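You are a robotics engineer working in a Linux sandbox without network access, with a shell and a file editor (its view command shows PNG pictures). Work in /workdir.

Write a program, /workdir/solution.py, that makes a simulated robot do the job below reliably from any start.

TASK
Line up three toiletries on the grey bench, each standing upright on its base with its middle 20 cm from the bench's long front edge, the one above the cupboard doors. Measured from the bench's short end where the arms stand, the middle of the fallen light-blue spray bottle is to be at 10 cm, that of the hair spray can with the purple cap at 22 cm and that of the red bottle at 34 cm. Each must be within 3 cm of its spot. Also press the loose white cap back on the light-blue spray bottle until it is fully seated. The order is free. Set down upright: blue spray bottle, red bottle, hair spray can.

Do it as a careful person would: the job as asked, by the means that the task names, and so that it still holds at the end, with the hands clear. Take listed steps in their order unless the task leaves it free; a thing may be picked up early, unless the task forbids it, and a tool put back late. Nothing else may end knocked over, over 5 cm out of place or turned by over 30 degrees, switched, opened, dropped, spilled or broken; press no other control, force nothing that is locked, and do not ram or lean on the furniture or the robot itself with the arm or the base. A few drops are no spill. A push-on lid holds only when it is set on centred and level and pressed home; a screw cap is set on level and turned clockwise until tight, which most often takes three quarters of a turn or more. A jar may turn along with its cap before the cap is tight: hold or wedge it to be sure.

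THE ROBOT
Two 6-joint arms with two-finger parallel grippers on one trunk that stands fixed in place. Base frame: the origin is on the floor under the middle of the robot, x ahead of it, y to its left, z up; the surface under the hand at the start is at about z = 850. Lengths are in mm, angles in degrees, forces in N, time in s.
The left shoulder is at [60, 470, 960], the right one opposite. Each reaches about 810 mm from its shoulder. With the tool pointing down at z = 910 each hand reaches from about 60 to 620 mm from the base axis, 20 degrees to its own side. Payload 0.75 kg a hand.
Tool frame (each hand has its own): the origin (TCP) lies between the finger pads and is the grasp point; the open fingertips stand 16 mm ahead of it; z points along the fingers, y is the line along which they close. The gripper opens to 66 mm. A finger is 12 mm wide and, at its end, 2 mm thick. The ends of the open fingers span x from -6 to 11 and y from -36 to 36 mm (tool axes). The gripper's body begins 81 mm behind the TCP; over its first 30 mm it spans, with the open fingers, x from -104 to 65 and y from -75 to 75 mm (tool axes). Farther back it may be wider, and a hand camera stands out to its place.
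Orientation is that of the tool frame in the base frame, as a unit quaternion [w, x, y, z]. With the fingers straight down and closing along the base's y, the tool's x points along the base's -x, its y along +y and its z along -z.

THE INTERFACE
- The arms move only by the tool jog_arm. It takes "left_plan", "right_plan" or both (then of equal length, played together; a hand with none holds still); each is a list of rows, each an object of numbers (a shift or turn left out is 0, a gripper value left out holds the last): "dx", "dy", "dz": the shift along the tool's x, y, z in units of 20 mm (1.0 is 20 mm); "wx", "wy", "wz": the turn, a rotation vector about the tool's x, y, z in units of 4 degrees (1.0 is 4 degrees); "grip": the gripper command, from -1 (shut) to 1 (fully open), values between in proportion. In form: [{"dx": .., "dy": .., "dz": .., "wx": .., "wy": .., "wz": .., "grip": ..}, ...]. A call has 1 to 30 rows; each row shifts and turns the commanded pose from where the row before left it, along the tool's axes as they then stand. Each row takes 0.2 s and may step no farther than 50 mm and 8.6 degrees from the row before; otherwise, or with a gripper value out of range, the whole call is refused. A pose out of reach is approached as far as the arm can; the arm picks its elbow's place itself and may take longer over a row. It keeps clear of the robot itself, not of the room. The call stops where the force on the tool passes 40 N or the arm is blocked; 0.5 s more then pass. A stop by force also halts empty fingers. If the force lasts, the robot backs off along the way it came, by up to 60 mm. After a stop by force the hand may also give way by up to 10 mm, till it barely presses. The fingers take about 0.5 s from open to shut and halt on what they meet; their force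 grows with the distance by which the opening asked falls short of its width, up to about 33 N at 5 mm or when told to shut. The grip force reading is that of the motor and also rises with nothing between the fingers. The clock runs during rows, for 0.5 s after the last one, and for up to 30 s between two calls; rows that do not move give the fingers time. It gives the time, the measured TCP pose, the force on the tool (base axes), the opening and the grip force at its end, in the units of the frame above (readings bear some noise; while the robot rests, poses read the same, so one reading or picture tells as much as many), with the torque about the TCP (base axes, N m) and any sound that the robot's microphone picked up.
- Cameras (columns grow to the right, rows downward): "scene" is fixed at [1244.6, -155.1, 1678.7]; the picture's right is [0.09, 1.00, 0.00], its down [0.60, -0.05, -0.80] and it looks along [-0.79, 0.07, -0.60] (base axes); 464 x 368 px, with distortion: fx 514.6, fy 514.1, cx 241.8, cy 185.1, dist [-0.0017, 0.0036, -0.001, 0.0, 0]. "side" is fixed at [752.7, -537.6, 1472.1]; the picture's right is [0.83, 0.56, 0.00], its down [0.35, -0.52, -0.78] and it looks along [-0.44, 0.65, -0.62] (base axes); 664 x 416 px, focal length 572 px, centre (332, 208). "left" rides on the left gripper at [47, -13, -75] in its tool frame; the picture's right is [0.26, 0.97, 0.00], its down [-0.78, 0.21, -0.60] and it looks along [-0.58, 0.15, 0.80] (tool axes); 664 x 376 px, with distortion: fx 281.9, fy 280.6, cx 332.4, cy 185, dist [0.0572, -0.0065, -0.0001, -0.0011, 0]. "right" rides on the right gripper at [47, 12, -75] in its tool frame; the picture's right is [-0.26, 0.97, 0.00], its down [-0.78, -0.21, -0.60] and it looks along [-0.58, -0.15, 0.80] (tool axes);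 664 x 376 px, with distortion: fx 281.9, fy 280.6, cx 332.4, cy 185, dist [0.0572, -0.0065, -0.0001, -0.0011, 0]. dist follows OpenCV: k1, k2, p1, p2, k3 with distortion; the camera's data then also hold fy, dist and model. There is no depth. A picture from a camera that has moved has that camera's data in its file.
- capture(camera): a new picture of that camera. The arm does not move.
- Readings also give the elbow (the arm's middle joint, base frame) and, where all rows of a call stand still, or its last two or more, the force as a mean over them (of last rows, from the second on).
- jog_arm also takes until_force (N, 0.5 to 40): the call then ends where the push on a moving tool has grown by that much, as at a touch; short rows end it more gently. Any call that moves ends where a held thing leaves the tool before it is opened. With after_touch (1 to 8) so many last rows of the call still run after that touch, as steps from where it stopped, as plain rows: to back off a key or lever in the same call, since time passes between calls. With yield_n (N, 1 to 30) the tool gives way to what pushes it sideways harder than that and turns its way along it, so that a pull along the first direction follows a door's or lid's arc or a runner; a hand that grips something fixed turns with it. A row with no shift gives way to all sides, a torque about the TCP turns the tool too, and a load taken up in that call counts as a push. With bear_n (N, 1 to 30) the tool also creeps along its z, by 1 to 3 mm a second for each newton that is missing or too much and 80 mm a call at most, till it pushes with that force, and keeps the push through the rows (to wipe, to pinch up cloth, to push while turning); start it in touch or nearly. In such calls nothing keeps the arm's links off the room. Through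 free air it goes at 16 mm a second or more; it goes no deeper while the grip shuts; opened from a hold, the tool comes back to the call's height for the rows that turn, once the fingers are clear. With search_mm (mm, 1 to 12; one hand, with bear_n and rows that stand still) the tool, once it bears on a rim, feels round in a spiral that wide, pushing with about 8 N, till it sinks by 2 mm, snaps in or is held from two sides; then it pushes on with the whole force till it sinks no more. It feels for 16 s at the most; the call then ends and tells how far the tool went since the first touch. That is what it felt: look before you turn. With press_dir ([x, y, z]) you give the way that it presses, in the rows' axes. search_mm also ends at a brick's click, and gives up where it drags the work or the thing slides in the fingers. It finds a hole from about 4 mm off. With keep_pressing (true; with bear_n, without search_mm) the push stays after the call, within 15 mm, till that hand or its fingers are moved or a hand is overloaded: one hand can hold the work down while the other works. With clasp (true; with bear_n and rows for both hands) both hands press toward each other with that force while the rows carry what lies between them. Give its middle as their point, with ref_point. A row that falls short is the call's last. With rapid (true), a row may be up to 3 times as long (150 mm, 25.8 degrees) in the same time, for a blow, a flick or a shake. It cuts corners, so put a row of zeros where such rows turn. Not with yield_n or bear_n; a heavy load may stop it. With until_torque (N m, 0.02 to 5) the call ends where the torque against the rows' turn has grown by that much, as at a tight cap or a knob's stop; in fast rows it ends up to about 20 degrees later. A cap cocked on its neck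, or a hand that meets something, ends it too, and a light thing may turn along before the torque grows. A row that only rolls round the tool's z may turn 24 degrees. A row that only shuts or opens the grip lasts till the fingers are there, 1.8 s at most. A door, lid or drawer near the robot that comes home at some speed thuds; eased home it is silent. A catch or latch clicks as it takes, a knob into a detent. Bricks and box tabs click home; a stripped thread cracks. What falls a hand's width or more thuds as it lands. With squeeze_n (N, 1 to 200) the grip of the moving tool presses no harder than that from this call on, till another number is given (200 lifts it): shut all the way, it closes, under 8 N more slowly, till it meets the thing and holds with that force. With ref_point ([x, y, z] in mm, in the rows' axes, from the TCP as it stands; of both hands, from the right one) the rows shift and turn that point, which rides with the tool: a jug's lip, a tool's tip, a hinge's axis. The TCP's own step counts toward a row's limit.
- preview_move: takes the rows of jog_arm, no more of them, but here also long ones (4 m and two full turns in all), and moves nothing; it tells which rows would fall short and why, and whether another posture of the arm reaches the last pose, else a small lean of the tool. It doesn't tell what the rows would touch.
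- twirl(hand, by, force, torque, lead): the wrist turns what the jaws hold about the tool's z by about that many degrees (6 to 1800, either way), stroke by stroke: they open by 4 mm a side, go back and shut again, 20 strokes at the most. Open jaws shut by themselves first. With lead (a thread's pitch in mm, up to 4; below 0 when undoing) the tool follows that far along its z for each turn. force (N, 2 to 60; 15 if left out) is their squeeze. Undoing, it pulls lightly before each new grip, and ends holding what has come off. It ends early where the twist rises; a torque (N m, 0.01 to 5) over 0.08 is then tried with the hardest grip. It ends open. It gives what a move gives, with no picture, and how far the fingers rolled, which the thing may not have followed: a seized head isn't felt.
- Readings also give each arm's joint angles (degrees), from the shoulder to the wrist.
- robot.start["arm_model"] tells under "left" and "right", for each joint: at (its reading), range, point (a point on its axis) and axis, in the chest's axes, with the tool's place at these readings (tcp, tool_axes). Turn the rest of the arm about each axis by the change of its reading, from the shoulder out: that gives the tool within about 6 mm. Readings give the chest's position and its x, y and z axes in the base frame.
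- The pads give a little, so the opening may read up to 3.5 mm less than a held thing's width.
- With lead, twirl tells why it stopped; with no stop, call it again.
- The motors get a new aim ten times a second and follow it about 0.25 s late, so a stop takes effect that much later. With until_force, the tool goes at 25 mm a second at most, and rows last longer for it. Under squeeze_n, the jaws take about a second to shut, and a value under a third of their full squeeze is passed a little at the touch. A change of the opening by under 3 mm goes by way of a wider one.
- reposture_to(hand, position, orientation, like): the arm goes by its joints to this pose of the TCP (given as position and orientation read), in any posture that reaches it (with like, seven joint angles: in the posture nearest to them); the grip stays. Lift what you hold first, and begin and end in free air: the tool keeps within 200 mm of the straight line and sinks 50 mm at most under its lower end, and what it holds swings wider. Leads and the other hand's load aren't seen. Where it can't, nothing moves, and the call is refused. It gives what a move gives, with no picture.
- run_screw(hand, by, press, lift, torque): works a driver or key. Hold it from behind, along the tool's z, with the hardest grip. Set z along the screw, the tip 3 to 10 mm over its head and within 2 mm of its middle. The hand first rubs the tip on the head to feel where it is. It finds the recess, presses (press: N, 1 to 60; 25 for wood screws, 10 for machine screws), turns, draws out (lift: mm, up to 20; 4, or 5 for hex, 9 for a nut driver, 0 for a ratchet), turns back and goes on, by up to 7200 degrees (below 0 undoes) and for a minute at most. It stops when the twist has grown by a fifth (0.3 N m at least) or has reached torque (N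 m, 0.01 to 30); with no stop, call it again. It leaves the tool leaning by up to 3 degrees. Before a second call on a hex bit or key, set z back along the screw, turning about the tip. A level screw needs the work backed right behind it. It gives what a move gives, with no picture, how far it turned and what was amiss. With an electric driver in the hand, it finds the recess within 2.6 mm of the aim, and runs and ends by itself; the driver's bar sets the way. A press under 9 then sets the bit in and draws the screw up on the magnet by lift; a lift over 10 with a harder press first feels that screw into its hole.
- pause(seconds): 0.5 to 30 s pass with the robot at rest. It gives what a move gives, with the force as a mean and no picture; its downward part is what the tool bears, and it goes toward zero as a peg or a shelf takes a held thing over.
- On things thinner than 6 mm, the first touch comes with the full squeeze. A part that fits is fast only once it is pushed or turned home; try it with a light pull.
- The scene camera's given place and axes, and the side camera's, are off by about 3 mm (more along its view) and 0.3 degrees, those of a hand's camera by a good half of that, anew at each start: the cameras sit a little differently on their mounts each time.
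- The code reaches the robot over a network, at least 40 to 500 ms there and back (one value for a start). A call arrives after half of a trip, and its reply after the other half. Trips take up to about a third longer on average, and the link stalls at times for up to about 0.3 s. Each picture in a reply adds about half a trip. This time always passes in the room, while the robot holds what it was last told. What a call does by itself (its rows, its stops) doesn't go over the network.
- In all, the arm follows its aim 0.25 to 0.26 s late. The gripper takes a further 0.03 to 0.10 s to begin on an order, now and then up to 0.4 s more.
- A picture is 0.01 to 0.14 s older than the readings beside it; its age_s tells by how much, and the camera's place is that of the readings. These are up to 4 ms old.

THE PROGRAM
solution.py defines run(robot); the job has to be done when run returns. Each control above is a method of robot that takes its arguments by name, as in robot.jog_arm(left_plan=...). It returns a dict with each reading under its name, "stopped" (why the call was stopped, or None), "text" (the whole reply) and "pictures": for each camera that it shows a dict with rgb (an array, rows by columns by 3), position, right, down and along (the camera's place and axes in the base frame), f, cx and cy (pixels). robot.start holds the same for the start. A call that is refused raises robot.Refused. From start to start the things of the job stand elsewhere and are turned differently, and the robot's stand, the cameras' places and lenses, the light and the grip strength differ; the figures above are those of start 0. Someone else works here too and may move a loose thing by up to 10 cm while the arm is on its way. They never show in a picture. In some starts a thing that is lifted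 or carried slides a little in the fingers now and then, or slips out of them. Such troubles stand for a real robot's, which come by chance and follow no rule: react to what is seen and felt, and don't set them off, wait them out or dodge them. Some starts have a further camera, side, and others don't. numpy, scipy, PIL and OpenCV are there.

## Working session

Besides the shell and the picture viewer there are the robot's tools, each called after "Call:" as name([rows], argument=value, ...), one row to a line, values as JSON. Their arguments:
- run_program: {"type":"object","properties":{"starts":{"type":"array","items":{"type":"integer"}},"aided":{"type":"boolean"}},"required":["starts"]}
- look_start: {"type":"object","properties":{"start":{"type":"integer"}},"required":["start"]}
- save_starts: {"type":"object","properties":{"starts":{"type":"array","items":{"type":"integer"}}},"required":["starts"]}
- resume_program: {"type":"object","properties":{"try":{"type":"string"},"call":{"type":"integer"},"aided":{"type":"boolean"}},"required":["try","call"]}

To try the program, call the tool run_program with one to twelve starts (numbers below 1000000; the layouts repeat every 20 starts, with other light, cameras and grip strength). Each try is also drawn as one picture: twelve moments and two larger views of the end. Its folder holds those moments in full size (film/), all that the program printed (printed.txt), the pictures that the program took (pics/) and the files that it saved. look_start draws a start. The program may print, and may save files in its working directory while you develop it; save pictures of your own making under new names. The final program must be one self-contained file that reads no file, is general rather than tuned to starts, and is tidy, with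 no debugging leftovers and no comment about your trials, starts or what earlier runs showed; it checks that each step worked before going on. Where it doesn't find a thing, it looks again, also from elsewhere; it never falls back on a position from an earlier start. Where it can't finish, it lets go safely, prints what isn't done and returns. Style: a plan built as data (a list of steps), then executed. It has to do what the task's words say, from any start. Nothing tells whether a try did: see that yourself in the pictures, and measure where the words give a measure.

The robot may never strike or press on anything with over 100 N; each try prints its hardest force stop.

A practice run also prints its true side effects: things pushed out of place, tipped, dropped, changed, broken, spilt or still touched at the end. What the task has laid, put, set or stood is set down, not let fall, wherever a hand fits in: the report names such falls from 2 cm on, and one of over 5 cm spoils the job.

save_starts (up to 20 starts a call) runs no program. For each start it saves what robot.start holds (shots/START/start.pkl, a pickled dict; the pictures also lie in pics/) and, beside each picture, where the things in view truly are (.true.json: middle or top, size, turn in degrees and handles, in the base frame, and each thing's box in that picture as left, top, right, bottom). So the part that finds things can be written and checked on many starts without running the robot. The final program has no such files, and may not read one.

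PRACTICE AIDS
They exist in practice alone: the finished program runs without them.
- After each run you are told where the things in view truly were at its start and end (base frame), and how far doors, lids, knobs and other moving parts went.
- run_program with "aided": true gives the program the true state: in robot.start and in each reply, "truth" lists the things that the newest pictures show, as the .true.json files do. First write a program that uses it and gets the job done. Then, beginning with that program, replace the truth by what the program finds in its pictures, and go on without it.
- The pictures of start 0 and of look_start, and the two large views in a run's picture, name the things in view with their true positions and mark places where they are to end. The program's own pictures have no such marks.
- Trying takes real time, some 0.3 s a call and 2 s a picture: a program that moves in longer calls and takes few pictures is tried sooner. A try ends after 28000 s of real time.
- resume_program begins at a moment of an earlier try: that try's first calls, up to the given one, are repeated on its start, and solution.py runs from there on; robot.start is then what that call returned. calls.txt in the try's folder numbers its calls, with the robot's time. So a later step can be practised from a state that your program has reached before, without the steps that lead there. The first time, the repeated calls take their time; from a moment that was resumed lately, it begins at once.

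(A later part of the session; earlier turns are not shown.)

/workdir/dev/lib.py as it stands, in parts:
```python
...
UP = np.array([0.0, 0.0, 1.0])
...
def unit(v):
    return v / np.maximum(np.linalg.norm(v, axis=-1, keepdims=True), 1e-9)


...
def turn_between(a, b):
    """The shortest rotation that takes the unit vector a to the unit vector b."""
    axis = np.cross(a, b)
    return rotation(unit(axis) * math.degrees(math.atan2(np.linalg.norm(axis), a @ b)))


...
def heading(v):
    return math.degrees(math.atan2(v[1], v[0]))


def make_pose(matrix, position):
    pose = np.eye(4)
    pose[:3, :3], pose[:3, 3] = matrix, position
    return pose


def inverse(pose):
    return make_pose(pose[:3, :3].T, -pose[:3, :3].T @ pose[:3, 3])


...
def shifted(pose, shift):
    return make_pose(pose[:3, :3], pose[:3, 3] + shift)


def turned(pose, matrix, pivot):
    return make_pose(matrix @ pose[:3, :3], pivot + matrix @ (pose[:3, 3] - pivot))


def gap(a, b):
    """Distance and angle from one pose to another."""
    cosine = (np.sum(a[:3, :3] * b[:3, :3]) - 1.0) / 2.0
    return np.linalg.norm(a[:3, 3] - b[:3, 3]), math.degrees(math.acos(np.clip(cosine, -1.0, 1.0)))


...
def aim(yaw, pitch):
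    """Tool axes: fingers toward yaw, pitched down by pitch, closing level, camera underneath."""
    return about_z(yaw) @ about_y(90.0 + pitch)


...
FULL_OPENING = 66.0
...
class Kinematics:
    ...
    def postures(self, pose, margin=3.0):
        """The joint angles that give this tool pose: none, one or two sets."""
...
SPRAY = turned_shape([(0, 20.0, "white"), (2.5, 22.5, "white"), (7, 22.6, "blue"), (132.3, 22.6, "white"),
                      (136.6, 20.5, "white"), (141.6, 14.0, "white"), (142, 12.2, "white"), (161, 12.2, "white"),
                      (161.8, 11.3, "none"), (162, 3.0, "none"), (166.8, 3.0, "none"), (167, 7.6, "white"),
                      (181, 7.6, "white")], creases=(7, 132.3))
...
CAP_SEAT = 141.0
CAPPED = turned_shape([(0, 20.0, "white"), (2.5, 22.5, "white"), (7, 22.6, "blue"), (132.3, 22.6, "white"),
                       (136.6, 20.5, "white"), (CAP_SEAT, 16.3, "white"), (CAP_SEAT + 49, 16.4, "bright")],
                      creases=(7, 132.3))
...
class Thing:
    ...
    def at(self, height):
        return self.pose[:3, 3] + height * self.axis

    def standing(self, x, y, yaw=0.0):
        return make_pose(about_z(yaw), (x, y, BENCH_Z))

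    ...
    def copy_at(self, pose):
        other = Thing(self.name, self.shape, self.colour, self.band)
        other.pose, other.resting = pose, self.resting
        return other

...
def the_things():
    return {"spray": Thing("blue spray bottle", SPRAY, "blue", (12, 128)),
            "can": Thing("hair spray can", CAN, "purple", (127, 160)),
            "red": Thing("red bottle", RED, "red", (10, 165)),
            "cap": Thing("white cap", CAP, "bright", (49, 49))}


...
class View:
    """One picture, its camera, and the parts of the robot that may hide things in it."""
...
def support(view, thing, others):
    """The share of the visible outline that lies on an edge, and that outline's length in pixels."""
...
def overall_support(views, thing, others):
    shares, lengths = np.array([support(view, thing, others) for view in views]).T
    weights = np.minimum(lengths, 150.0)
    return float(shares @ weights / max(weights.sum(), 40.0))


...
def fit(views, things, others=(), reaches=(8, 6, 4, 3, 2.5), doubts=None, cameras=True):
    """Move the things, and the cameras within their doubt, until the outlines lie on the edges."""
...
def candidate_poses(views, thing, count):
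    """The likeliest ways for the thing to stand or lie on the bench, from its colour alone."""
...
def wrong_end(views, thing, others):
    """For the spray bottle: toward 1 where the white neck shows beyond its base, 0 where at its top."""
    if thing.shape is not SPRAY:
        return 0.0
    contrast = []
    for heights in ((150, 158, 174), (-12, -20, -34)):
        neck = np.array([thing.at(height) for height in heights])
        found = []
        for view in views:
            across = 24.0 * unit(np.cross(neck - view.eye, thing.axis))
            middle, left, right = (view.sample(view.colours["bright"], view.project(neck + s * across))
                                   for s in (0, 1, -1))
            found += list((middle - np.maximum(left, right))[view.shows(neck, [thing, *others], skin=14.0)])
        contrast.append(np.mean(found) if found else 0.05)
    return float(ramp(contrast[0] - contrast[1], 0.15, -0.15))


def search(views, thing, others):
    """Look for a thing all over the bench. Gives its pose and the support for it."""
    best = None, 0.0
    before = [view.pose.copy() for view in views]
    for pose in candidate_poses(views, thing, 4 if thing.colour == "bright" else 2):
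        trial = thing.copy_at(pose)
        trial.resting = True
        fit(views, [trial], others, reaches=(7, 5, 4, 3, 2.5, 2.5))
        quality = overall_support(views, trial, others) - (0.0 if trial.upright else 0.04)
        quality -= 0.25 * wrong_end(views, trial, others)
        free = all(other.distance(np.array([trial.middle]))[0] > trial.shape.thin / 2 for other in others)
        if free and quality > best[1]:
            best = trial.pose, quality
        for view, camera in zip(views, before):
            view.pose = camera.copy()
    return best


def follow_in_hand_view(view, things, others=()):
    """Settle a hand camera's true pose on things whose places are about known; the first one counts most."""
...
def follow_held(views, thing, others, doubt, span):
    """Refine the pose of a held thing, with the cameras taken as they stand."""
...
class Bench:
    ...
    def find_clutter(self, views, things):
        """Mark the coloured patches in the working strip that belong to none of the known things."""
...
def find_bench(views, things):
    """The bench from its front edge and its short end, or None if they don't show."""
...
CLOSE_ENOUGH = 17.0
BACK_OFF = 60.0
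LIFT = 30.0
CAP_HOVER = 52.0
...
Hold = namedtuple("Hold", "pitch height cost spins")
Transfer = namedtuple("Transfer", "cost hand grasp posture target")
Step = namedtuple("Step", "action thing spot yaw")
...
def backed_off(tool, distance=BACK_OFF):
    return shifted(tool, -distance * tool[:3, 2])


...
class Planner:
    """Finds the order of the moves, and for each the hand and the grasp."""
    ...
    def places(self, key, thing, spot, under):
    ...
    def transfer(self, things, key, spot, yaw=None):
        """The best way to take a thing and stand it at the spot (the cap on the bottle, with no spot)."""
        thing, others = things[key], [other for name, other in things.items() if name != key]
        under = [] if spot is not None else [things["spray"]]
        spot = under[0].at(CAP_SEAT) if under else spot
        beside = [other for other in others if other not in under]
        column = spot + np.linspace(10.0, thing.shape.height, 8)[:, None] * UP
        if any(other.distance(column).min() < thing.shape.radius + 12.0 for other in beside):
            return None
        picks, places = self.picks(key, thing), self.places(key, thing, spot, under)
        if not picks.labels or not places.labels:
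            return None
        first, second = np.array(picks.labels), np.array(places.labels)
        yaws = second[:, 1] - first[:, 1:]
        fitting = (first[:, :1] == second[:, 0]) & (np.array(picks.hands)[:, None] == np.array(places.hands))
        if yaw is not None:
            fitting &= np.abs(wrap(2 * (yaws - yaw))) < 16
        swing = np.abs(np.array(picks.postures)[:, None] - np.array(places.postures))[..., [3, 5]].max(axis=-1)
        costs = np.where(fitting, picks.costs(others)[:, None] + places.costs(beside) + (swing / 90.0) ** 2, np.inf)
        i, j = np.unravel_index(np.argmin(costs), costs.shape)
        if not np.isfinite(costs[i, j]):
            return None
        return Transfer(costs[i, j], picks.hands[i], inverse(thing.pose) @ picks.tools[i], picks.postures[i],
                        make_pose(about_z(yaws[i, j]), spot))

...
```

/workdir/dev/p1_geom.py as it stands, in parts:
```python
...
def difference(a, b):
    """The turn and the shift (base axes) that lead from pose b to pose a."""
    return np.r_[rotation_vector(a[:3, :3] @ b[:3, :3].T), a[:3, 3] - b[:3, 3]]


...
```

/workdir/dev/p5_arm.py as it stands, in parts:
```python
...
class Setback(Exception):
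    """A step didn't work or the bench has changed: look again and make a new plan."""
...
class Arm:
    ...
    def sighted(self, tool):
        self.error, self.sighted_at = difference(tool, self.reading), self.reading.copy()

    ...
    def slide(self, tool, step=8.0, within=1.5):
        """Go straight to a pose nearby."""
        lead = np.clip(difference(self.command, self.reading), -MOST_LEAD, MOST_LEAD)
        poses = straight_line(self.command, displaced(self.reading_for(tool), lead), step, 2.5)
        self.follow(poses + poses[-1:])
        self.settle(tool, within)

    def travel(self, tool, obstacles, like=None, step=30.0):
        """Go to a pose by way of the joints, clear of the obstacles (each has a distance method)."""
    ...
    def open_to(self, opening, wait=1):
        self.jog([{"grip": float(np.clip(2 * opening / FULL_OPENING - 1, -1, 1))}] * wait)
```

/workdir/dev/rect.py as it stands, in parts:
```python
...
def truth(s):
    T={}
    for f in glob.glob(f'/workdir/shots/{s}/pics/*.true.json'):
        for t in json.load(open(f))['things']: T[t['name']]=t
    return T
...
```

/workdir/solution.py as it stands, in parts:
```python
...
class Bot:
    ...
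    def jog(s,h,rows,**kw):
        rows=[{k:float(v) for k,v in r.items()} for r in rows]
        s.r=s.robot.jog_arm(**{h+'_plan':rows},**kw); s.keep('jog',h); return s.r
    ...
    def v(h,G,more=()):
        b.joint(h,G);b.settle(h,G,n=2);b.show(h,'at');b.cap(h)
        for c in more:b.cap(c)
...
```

```bash
cd /workdir && python3 - <<'E'
s=open('dev/p3_vision.py').read()
s=s.replace('''    for pose in candidate_poses(views, thing, 4 if thing.colour == "bright" else 2):
        trial''','''    believed = [thing.pose] if thing.pose is not None and thing.resting else []
    for pose in believed + candidate_poses(views, thing, 4 if thing.colour == "bright" else 2):
        trial''')
s=s.replace('''    if thing.shape is not SPRAY:''','''    if thing.colour != "blue":''')
open('dev/p3_vision.py','w').write(s)
E
cat > dev/p6_job.py <<'E'
# ---------------------------------------------------------------- the job

LOOKOUTS = [{"right": ((250, -290, 1120), 42, 62), "left": ((250, 250, 1120), -48, 62)},
            {"right": ((420, -330, 1130), 75, 62), "left": ((430, 230, 1130), -80, 62)},
            {"right": ((220, -170, 1130), 10, 68), "left": ((230, 130, 1130), -25, 68)}]
FOUND = 0.5


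class Job:
    """Keeps what is known about the bench, and carries out the steps of a plan."""

    def __init__(self, robot):
        self.robot = robot
        self.arms = {hand: Arm(robot, hand) for hand in ("right", "left")}
        self.fixed = [camera for camera in ("scene", "side") if camera in robot.start["pictures"]]
        self.camera_poses, self.parked = {}, {}
        self.things, self.bench, self.planner = the_things(), None, None
        self.arm, self.transfer = None, None

    # looking

    def view(self, camera, picture=None):
        picture = picture or self.robot.capture(camera=camera)["pictures"][camera]
        parts = [part for arm in self.arms.values() for part in arm.kin.parts(arm.posture, arm.opening)]
        arm = self.arms.get(camera)
        view = View(picture, parts, arm and arm.reading)
        if arm:
            view.expected, view.doubt = arm.tool @ inverse(arm.reading) @ view.given, arm.doubt
        elif camera in self.camera_poses:
            view.expected, view.doubt = self.camera_poses[camera], view.doubt / 10
        view.pose, view.camera = view.expected.copy(), camera
        return view

    def keep_cameras(self, views):
        for view in views:
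            if view.camera in self.arms:
                self.arms[view.camera].sighted(view.tool)
            else:
                self.camera_poses[view.camera] = view.pose.copy()

    def others(self, thing):
        return [other for other in self.things.values() if other is not thing and other.pose is not None]

    def survey(self):
        """Find all the things and the bench, from one lookout after another if need be."""
        for lookout in LOOKOUTS:
            for arm in self.arms.values():
                self.park(arm, lookout)
            missing = self.find_things([self.view(camera) for camera in self.fixed],
                                       [self.view(hand) for hand in self.arms])
            if not missing:
                return
        raise Setback("can't find the " + " and the ".join(missing))

    def find_things(self, fixed, moving):
        found = []
        for views in (fixed, fixed + moving):
            for key in ("red", "can", "spray", "cap"):
                thing = self.things.get(key)
                if thing is None:
                    continue
                others = [other for other in found if other is not thing]
                if thing in found and overall_support(views, thing, others) > FOUND + 0.1:
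                    continue
                pose, quality = search(views, thing, others)
                found = others + [thing] * (quality > FOUND)
                if quality > FOUND:
                    thing.pose, thing.resting = pose, True
            if views is fixed and found:
                fit(fixed, found)
                for view in moving:
                    follow_in_hand_view(view, [thing.copy_at(thing.pose.copy()) for thing in found])
            if found:
                fit(fixed + moving, found)
        missing = [thing.name for thing in self.things.values() if thing not in found]
        if len(found) >= 3:
            self.keep_cameras(fixed + moving)
            self.bench = self.bench or find_bench(fixed + moving, found)
        if self.bench is None:
            return missing + ["bench's edges"]
        self.bench.find_clutter(fixed + moving, found)
        self.planner = Planner({hand: arm.kin for hand, arm in self.arms.items()}, self.bench)
        return missing

    def check_undisturbed(self):
        views = [self.view(camera) for camera in self.fixed]
        for thing in self.things.values():
            others = self.others(thing)
            here = overall_support(views, thing, others)
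            if thing.resting and here < FOUND + 0.1:
                pose, quality = search(views, thing, others)
                if quality > max(FOUND, here + 0.1) and np.linalg.norm(thing.copy_at(pose).middle - thing.middle) > 10:
                    thing.pose = pose
                    raise Setback(f"the {thing.name} has been moved")

    def sight(self, arm, thing):
        """Find out with the hand's camera where the hand truly is relative to the thing."""
        view = self.view(arm.hand)
        trial = thing.copy_at(thing.pose.copy())
        others = [other.copy_at(other.pose.copy()) for other in self.others(thing) if other.resting]
        follow_in_hand_view(view, [trial] + others)
        share, length = support(view, trial, others)
        if share < 0.4 or length < 60:
            raise Setback(f"the {thing.name} isn't where it was")
        thing.pose = trial.pose
        arm.sighted(view.tool)

    def sight_held(self, arm):
        """Find out how the thing sits in the fingers."""
        thing, view = arm.held, self.view(arm.hand)
        trial = thing.copy_at(thing.pose.copy())
        if follow_held([view], trial, [], np.array([5.0] * 3 + [5.0] * 3), 8.0) > 0.4:
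            arm.in_hand = inverse(arm.tool) @ trial.pose
            thing.pose = trial.pose

    def locate_held(self, arm):
        """Find out with the other cameras where the held thing, and so the hand, truly is."""
        thing = arm.held
        views = [self.view(camera) for camera in self.fixed + [hand for hand in self.arms if hand != arm.hand]]
        trial = thing.copy_at(thing.pose.copy())
        if follow_held(views, trial, self.others(thing), arm.doubt + (1, 1, 1, 2, 2, 2), 14.0) > FOUND:
            arm.sighted(trial.pose @ inverse(arm.in_hand))
            thing.pose = trial.pose

    # moving

    def obstacles(self, arm):
        things = [thing for thing in self.things.values() if thing.pose is not None and thing is not arm.held]
        return things + [other for other in self.arms.values() if other is not arm] + [self.bench] * bool(self.bench)

    def park(self, arm, lookout=LOOKOUTS[0]):
        if self.parked.get(arm.hand) is not lookout:
            position, yaw, pitch = lookout[arm.hand]
            tool = make_pose(aim(yaw, pitch), position)
            arm.travel(tool, self.obstacles(arm), like=np.array([0, 0, 90, 0, 60, 0]), step=40.0)
            self.parked[arm.hand] = lookout

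    def check_grip(self, arm):
        if arm.opening < 2 * arm.held.shape.thin - 12:
            name, arm.held = arm.held.name, None
            raise Setback(f"the {name} isn't in the fingers")

    def let_go(self, arm):
        thing, arm.held = arm.held, None
        arm.open_to(arm.opening + 6, wait=3)
        arm.open_to(FULL_OPENING)
        thing.pose, thing.resting = thing.standing(*thing.pose[:2, 3], heading(thing.pose[:3, 0])), True

    # steps

    def pick(self, step):
        thing = self.things[step.thing]
        self.transfer = self.planner.transfer(self.things, step.thing, step.spot, step.yaw)
        if self.transfer is None:
            raise Setback(f"no grasp on the {thing.name}")
        arm = self.arm = self.arms[self.transfer.hand]
        grasp = self.transfer.grasp
        self.parked[arm.hand] = None
        arm.travel(backed_off(thing.pose @ grasp, BACK_OFF + 8), self.obstacles(arm), like=self.transfer.posture)
        self.check_undisturbed()
        for distance in (BACK_OFF - 12, 0.0):
            self.sight(arm, thing)
            arm.slide(backed_off(thing.pose @ grasp, distance))
        self.sight(arm, thing)
        if gap(arm.tool, thing.pose @ grasp)[0] > 3.0:
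            arm.slide(thing.pose @ grasp)
        arm.open_to(0.0, wait=2)
        arm.held, arm.in_hand, thing.resting = thing, clamped(inverse(arm.tool) @ thing.pose, thing), False
        self.check_grip(arm)
        arm.slide(shifted(arm.tool, LIFT * UP), within=6.0)
        self.check_grip(arm)
        self.sight_held(arm)

    def set_down(self, step):
        arm, thing, target = self.arm, self.arm.held, self.transfer.target
        above = shifted(target, LIFT * UP)
        arm.travel(above @ inverse(arm.in_hand), self.obstacles(arm), like=self.transfer.end_posture, step=22.0)
        self.check_grip(arm)
        self.sight_held(arm)
        for height in (20.0, 12.0):
            self.locate_held(arm)
            arm.slide(shifted(target, height * UP) @ inverse(arm.in_hand), within=2.0)
        self.check_grip(arm)
        arm.jog([{"dx": 0.0}] * 10, bear_n=3.0, press_dir=[float(v) for v in -arm.reading[2, :3]])
        self.let_go(arm)
        arm.slide(backed_off(arm.tool), step=12.0, within=20.0)

    def check_stands(self, step):
        self.survey()
        thing = self.things[step.thing]
        if not thing.upright or np.linalg.norm((thing.middle - step.spot)[:2]) > CLOSE_ENOUGH:
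            raise Setback(f"the {thing.name} doesn't stand where it should")

    def sight_cap_and_bottle(self, arm):
        view = self.view(arm.hand)
        cap, bottle = arm.held, self.things["spray"]
        trial = cap.copy_at(cap.pose.copy())
        if follow_held([view], trial, [], np.array([3.0] * 6), 5.0) > 0.4:
            arm.in_hand = inverse(arm.tool) @ trial.pose
        trial = bottle.copy_at(bottle.pose.copy())
        others = [other.copy_at(other.pose.copy()) for other in self.others(bottle) if other.resting]
        follow_in_hand_view(view, [trial] + others, [cap])
        bottle.pose = trial.pose
        arm.sighted(view.tool)
        cap.pose = arm.tool @ arm.in_hand

    def press_on(self, step):
        arm, cap, bottle = self.arm, self.arm.held, self.things["spray"]

        def over_bottle(height):
            return make_pose(self.transfer.target[:3, :3], bottle.at(CAP_SEAT + height)) @ inverse(arm.in_hand)

        arm.travel(over_bottle(CAP_HOVER + 10), self.obstacles(arm), like=self.transfer.end_posture, step=22.0)
        self.check_grip(arm)
        self.locate_held(arm)
        for height in (CAP_HOVER, CAP_HOVER - 5, 28.0, 26.0):
            self.sight_cap_and_bottle(arm)
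            arm.slide(over_bottle(height), step=4.0, within=0.8)
        self.sight_cap_and_bottle(arm)
        for force in (4.0, 10.0, 20.0):
            arm.jog([{"dx": 0.0}] * 10, bear_n=force, press_dir=[float(v) for v in -arm.reading[2, :3]])
            self.sight_cap_and_bottle(arm)
        self.let_go(arm)
        bottle.shape = CAPPED
        del self.things["cap"]
        arm.slide(backed_off(arm.tool), step=12.0, within=20.0)

    def check_cap(self, step):
        self.survey()

    def first_look(self):
        views = [self.view(camera, self.robot.start["pictures"][camera]) for camera in self.fixed]
        for key in ("red", "can", "spray"):
            pose, quality = search(views, self.things[key], self.others(None))
            self.things[key].pose = pose if quality > FOUND else None

    def recover(self):
        for arm in self.arms.values():
            if not self.parked.get(arm.hand):
                if arm.held:
                    arm.jog([{"dx": 0.0}] * 15, bear_n=3.0, press_dir=[float(v) for v in -arm.reading[2, :3]])
                    self.let_go(arm)
                arm.open_to(FULL_OPENING)
                arm.slide(backed_off(arm.tool, 40.0), step=12.0, within=20.0)


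def clamped(in_hand, thing):
    """How a thing sits once the fingers have shut on it: midway between them, its axis along the pads."""
    axis = in_hand[:3, 2]
    pivot = in_hand[:3, 3] - (in_hand[:3, 3] @ axis) * axis
    pose = turned(in_hand, turn_between(axis, unit(axis * (1, 0, 1))), pivot)
    if not thing.shape.round:
        side = max(pose[:3, 0], pose[:3, 1], key=lambda v: abs(v[1]))
        pose = turned(pose, turn_between(side, np.array([0.0, np.sign(side[1]), 0.0])), pivot)
    return shifted(pose, (0.0, -pivot[1], 0.0))


def run(robot):
    job = Job(robot)
    job.first_look()
    for _ in range(4):
        try:
            job.survey()
            plan = job.planner.plan(job.things)
            if not plan:
                break
            for step in plan:
                getattr(job, step.action)(step)
            break
        except Setback as setback:
            print("Setback:", setback)
            job.recover()
E
python3 - <<'E'
s=open('/workdir/dev/p4_plan.py').read()
s=s.replace('"cost hand grasp posture target"','"cost hand grasp posture end_posture target"')
s=s.replace('''picks.postures[i],
                        make_pose''','''picks.postures[i],
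                        places.postures[j], make_pose''')
open('/workdir/dev/p4_plan.py','w').write(s)
E
cat > dev/hooks.py <<'E'


# ================================================================ DEV HOOKS
import pickle as _pk, time as _tm, copy as _cp, traceback as _tb, sys as _sys
np.set_printoptions(precision=1, suppress=True, linewidth=200)
_TN={'spray':('face mist bottle','face mist spray button',81.0),'can':('hair spray can','lid',77.0),'red':('hair oil bottle','hair oil flip lid',81.5),'cap':('spray cap',None,24.5)}
class _Rec:
    def __init__(s,robot):
        s.r=robot;s.start=robot.start;s.Refused=robot.Refused;s.log=[];s.truth={};s.n=0;s.take(robot.start);s.snaps=[]
    def take(s,r):
        T=r.get('truth') or []
        if isinstance(T,dict): T=T.get('things',[])
        for k,(a,b,h) in _TN.items():
            A=[t for t in T if t['name']==a]
            if not A: continue
            c=np.array(A[0]['centre'],float);B=[np.array(t['centre'],float) for t in T if t['name']==b and np.linalg.norm(np.array(t['centre'])-c)<110]
            s.truth[k]=dict(c=c,axis=unit(B[0]-c) if B else None,yaw=A[0]['yaw'],tilt=A[0]['tilt'],h=h,n=s.n)
    def __getattr__(s,name):
        def call(**kw):
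            r=getattr(s.r,name)(**kw);s.n+=1
            if name=='capture': s.take(r)
            s.log.append((name,kw,r))
            if name!='capture':
                h='left' if 'left_plan' in kw or kw.get('hand')=='left' else 'right'
                extra=[l for l in r['text'].split('\n') if not l.startswith(('clock','left_','right_','chest','left joints','right joints','truth'))]
                o={k:v for k,v in kw.items() if 'plan' not in k and k!='press_dir'}
                if extra or o or 'grip' in str(kw): _say('  call',s.n,name,o,'pos',np.array(r[h+'_position']),'F',np.array(r[h+'_force']),'open',r[h+'_opening'],r[h+'_grip_force'],' / '.join(extra)[:300])
            return r
        return call
_LOG=[]
def _say(*a): _LOG.append(' '.join(str(x) for x in a))
def _err(job,keys=None):
    out=''
    for k,t in job.things.items():
        T=job.robot.truth.get(k)
        if t.pose is None or T is None or (keys and k not in keys): continue
        out+=' | %s %s'%(k,t.at(T['h'])-T['c'])
        if not (t.resting and t.upright): out+=' ax%s/%s t%s'%(np.degrees(t.axis).round(0),None if T['axis'] is None else np.degrees(T['axis']).round(0),T['tilt'])
        elif T['tilt']: out+=' TILT%s'%T['tilt']
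        if k=='red': out+=' yaw%.0f'%((heading(t.pose[:3,0])-T['yaw']+90)%180-90)
    return out
def _wrap(name,brief=False):
    f=getattr(Job,name)
    def g(job,*a,**k):
        t0=_tm.process_time();n0=job.robot.n
        if not brief: _say('>',name,*[(x.thing,x.spot,x.yaw) for x in a if isinstance(x,Step)],'call',n0)
        else:
            st={h:{q:v for q,v in vars(m).items() if q not in('robot','kin','held')} for h,m in job.arms.items()}
            job.robot.snaps.append(_cp.deepcopy(dict(name=name,n=n0,arms=st,held={h:next((k for k,t in job.things.items() if t is m.held),None) for h,m in job.arms.items()},things={k:(t.pose,t.resting,t.shape is CAPPED) for k,t in job.things.items()},cams=job.camera_poses,args=[x.hand if isinstance(x,Arm) else next((k for k,t in job.things.items() if t is x),None) for x in a])))
        try: return f(job,*a,**k)
        finally:
            if brief:
                arm=next((x for x in a if isinstance(x,Arm)),None);th=next((x for x in a if isinstance(x,Thing)),None) or (arm and arm.held)
                keys=[k for k,t in job.things.items() if t is th]+(['spray'] if 'bottle' in name else [])
                _say(' ',name,'call',n0,'%.1fs'%(_tm.process_time()-t0),_err(job,keys),'' if arm is None else 'err %s'%arm.error,'' if arm is None or arm.held is None else 'inhand %s ax %s'%(arm.in_hand[:3,3],np.degrees(arm.in_hand[:3,2])))
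                if 'find' in name: _say('    errs',{h:m.error for h,m in job.arms.items()},'bench',job.bench and (job.bench.pose[:2,3],round(heading(job.bench.pose[:3,0]),1)))
            elif name=='pick' and job.transfer: _say('  transfer',job.transfer.hand,'cost %.1f'%job.transfer.cost,'pitch %.0f h %.0f'%(-np.degrees(np.arcsin(job.transfer.grasp[2,2])),job.transfer.grasp[2,3]))
    setattr(Job,name,g)
for _n in ('pick','set_down','press_on','check_cap','check_stands','recover'):
    if hasattr(Job,_n): _wrap(_n)
for _n in [n for n in vars(Job) if n.startswith(('sight','locate','find_things','check_undisturbed','measure'))]: _wrap(_n,True)
def _wrap_arm(name):
    f=getattr(Arm,name)
    def g(arm,tool,*a,**k):
        t0=_tm.process_time();n0=arm.robot.n
        try: return f(arm,tool,*a,**k)
        finally: _say('   ',name,arm.hand,'calls',n0+1,'-',arm.robot.n,'%.1fs'%(_tm.process_time()-t0),'miss',difference(arm.tool,tool),'lead',difference(arm.command,arm.reading),'q',arm.posture.round(0) if name=='travel' else '')
    setattr(Arm,name,g)
_wrap_arm('travel');_wrap_arm('slide')
_run=run;_print=print
def print(*a): _say('PRINT',*a);_print(*a)
def run(robot):
    rec=_Rec(robot)
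    try: _run(rec)
    except Exception:
        _say(_tb.format_exc());_print(_tb.format_exc()[-600:])
    open('log.txt','w').write('\n'.join(_LOG)+'\n')
    for name,kw,r in rec.log:
        for p in r.get('pictures',{}).values(): p['rgb']=cv2.imencode('.png',np.asarray(p['rgb']))[1]
    _pk.dump(dict(start=robot.start,log=rec.log,snaps=rec.snaps),open('rec.pkl','wb'))
E
cat > dev/build.sh <<'E'
cd /workdir
cat dev/p[0-9]_*.py > dev/lib.py
if [ "$1" = dev ]; then cat dev/lib.py dev/hooks.py > solution.py; fi
if [ "$1" = final ]; then cp dev/lib.py solution.py; fi
E
bash dev/build.sh dev; python3 -c "import solution"; df -h /workdir | tail -1
```

```text
/dev/vda        252G  1.5G   80G   2% /
```

Call:
run_program(starts=[0], aided=true)

```text
start 0: the program ran to its end; ended at 402 s after 253 calls; force stops 1, the hardest at 40 N; side effects: none; picture: runs/004_start0/film.png
truly, at the start (base frame, mm): face mist bottle middle [421.0, -120.0, 872.0], turned 90.0 degrees; bench front top [1050.0, -48.0, 850.0], turned 90.0 degrees; hair oil bottle middle [464.0, 33.0, 932.0], turned -176.0 degrees; hair spray can middle [303.0, -13.0, 927.0], turned 37.0 degrees; lid middle [303.0, -13.0, 994.0], turned 37.0 degrees; spray cap middle [380.0, -200.0, 874.0], turned 90.0 degrees; hair oil flip lid middle [464.0, 33.0, 1020.0], turned to -0.0 degrees (shut 0.0, open 150.0); bottle cap middle [362.0, -242.0, 865.0], turned 166.0 degrees; hair gel bottle middle [349.0, -294.0, 864.0], turned 166.0 degrees; spray bottle trigger middle [371.0, -454.0, 1075.0], turned to -0.0 degrees (shut 0.0, open 20.0); face mist spray button middle [514.0, -120.0, 872.0], slid to -0.0 (shut 0.0, open 5.0); spray bottle middle [335.0, -460.0, 985.0], turned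 -170.0 degrees; hand cream bottle middle [627.0, -332.0, 864.0], turned -122.0 degrees; rinsing beaker middle [500.0, -490.0, 900.0], turned 90.0 degrees; lid middle [640.0, -480.0, 1051.0], turned -175.0 degrees; bottle cap middle [675.0, -362.0, 865.0], turned -122.0 degrees
truly, at the end (base frame, mm): face mist bottle middle [370.0, -118.0, 931.0], turned -138.0 degrees; bench front top [1050.0, -48.0, 850.0], turned 90.0 degrees; hair oil bottle middle [607.0, -119.0, 932.0], turned 156.0 degrees; hair spray can middle [303.0, -13.0, 927.0], turned 37.0 degrees; lid middle [303.0, -13.0, 994.0], turned 37.0 degrees; spray cap middle [370.0, -118.0, 1017.0], turned 115.0 degrees; spray bottle trigger middle [371.0, -454.0, 1075.0], turned to -0.0 degrees (shut 0.0, open 20.0); spray bottle middle [335.0, -460.0, 985.0], turned -170.0 degrees; hair gel bottle middle [349.0, -294.0, 864.0], turned 166.0 degrees; bottle cap middle [362.0, -242.0, 865.0], turned 166.0 degrees; hair oil flip lid middle [607.0, -119.0, 1020.0], turned to -0.0 degrees (shut 0.0, open 150.0); rinsing beaker middle [500.0, -490.0, 900.0], turned 90.0 degrees; sponge middle [350.0, -600.0, 866.0]; lid middle [640.0, -480.0, 1051.0], turned -175.0 degrees; hand cream bottle middle [627.0, -332.0, 864.0], turned -122.0 degrees
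truly, parts that move: hair oil flip lid turns from 0 (shut) to 150 (open) degrees: -0 at the start, -0 to -0 on the way, -0 at the end; spray bottle trigger turns from 0 (shut) to 20 (open) degrees: -0 at the start, -0 to -0 on the way, -0 at the end; face mist spray button slides from 0 (shut) to 5 (open) mm: -0 at the start, -0 to -0 on the way, -0 at the end
Setback: the right arm was stopped: stopped in row 4 (right hand): the force on the tool passed its limit at 40 N (the readings are from after the stop); the commanded pose is now the measured one
Setback: the blue spray bottle has been moved
Setback: the right arm was stopped: stopped in row 9 (right hand): the held thing left the tool; the commanded pose is now the measured one
Setback: the hair spray can isn't where it was
```

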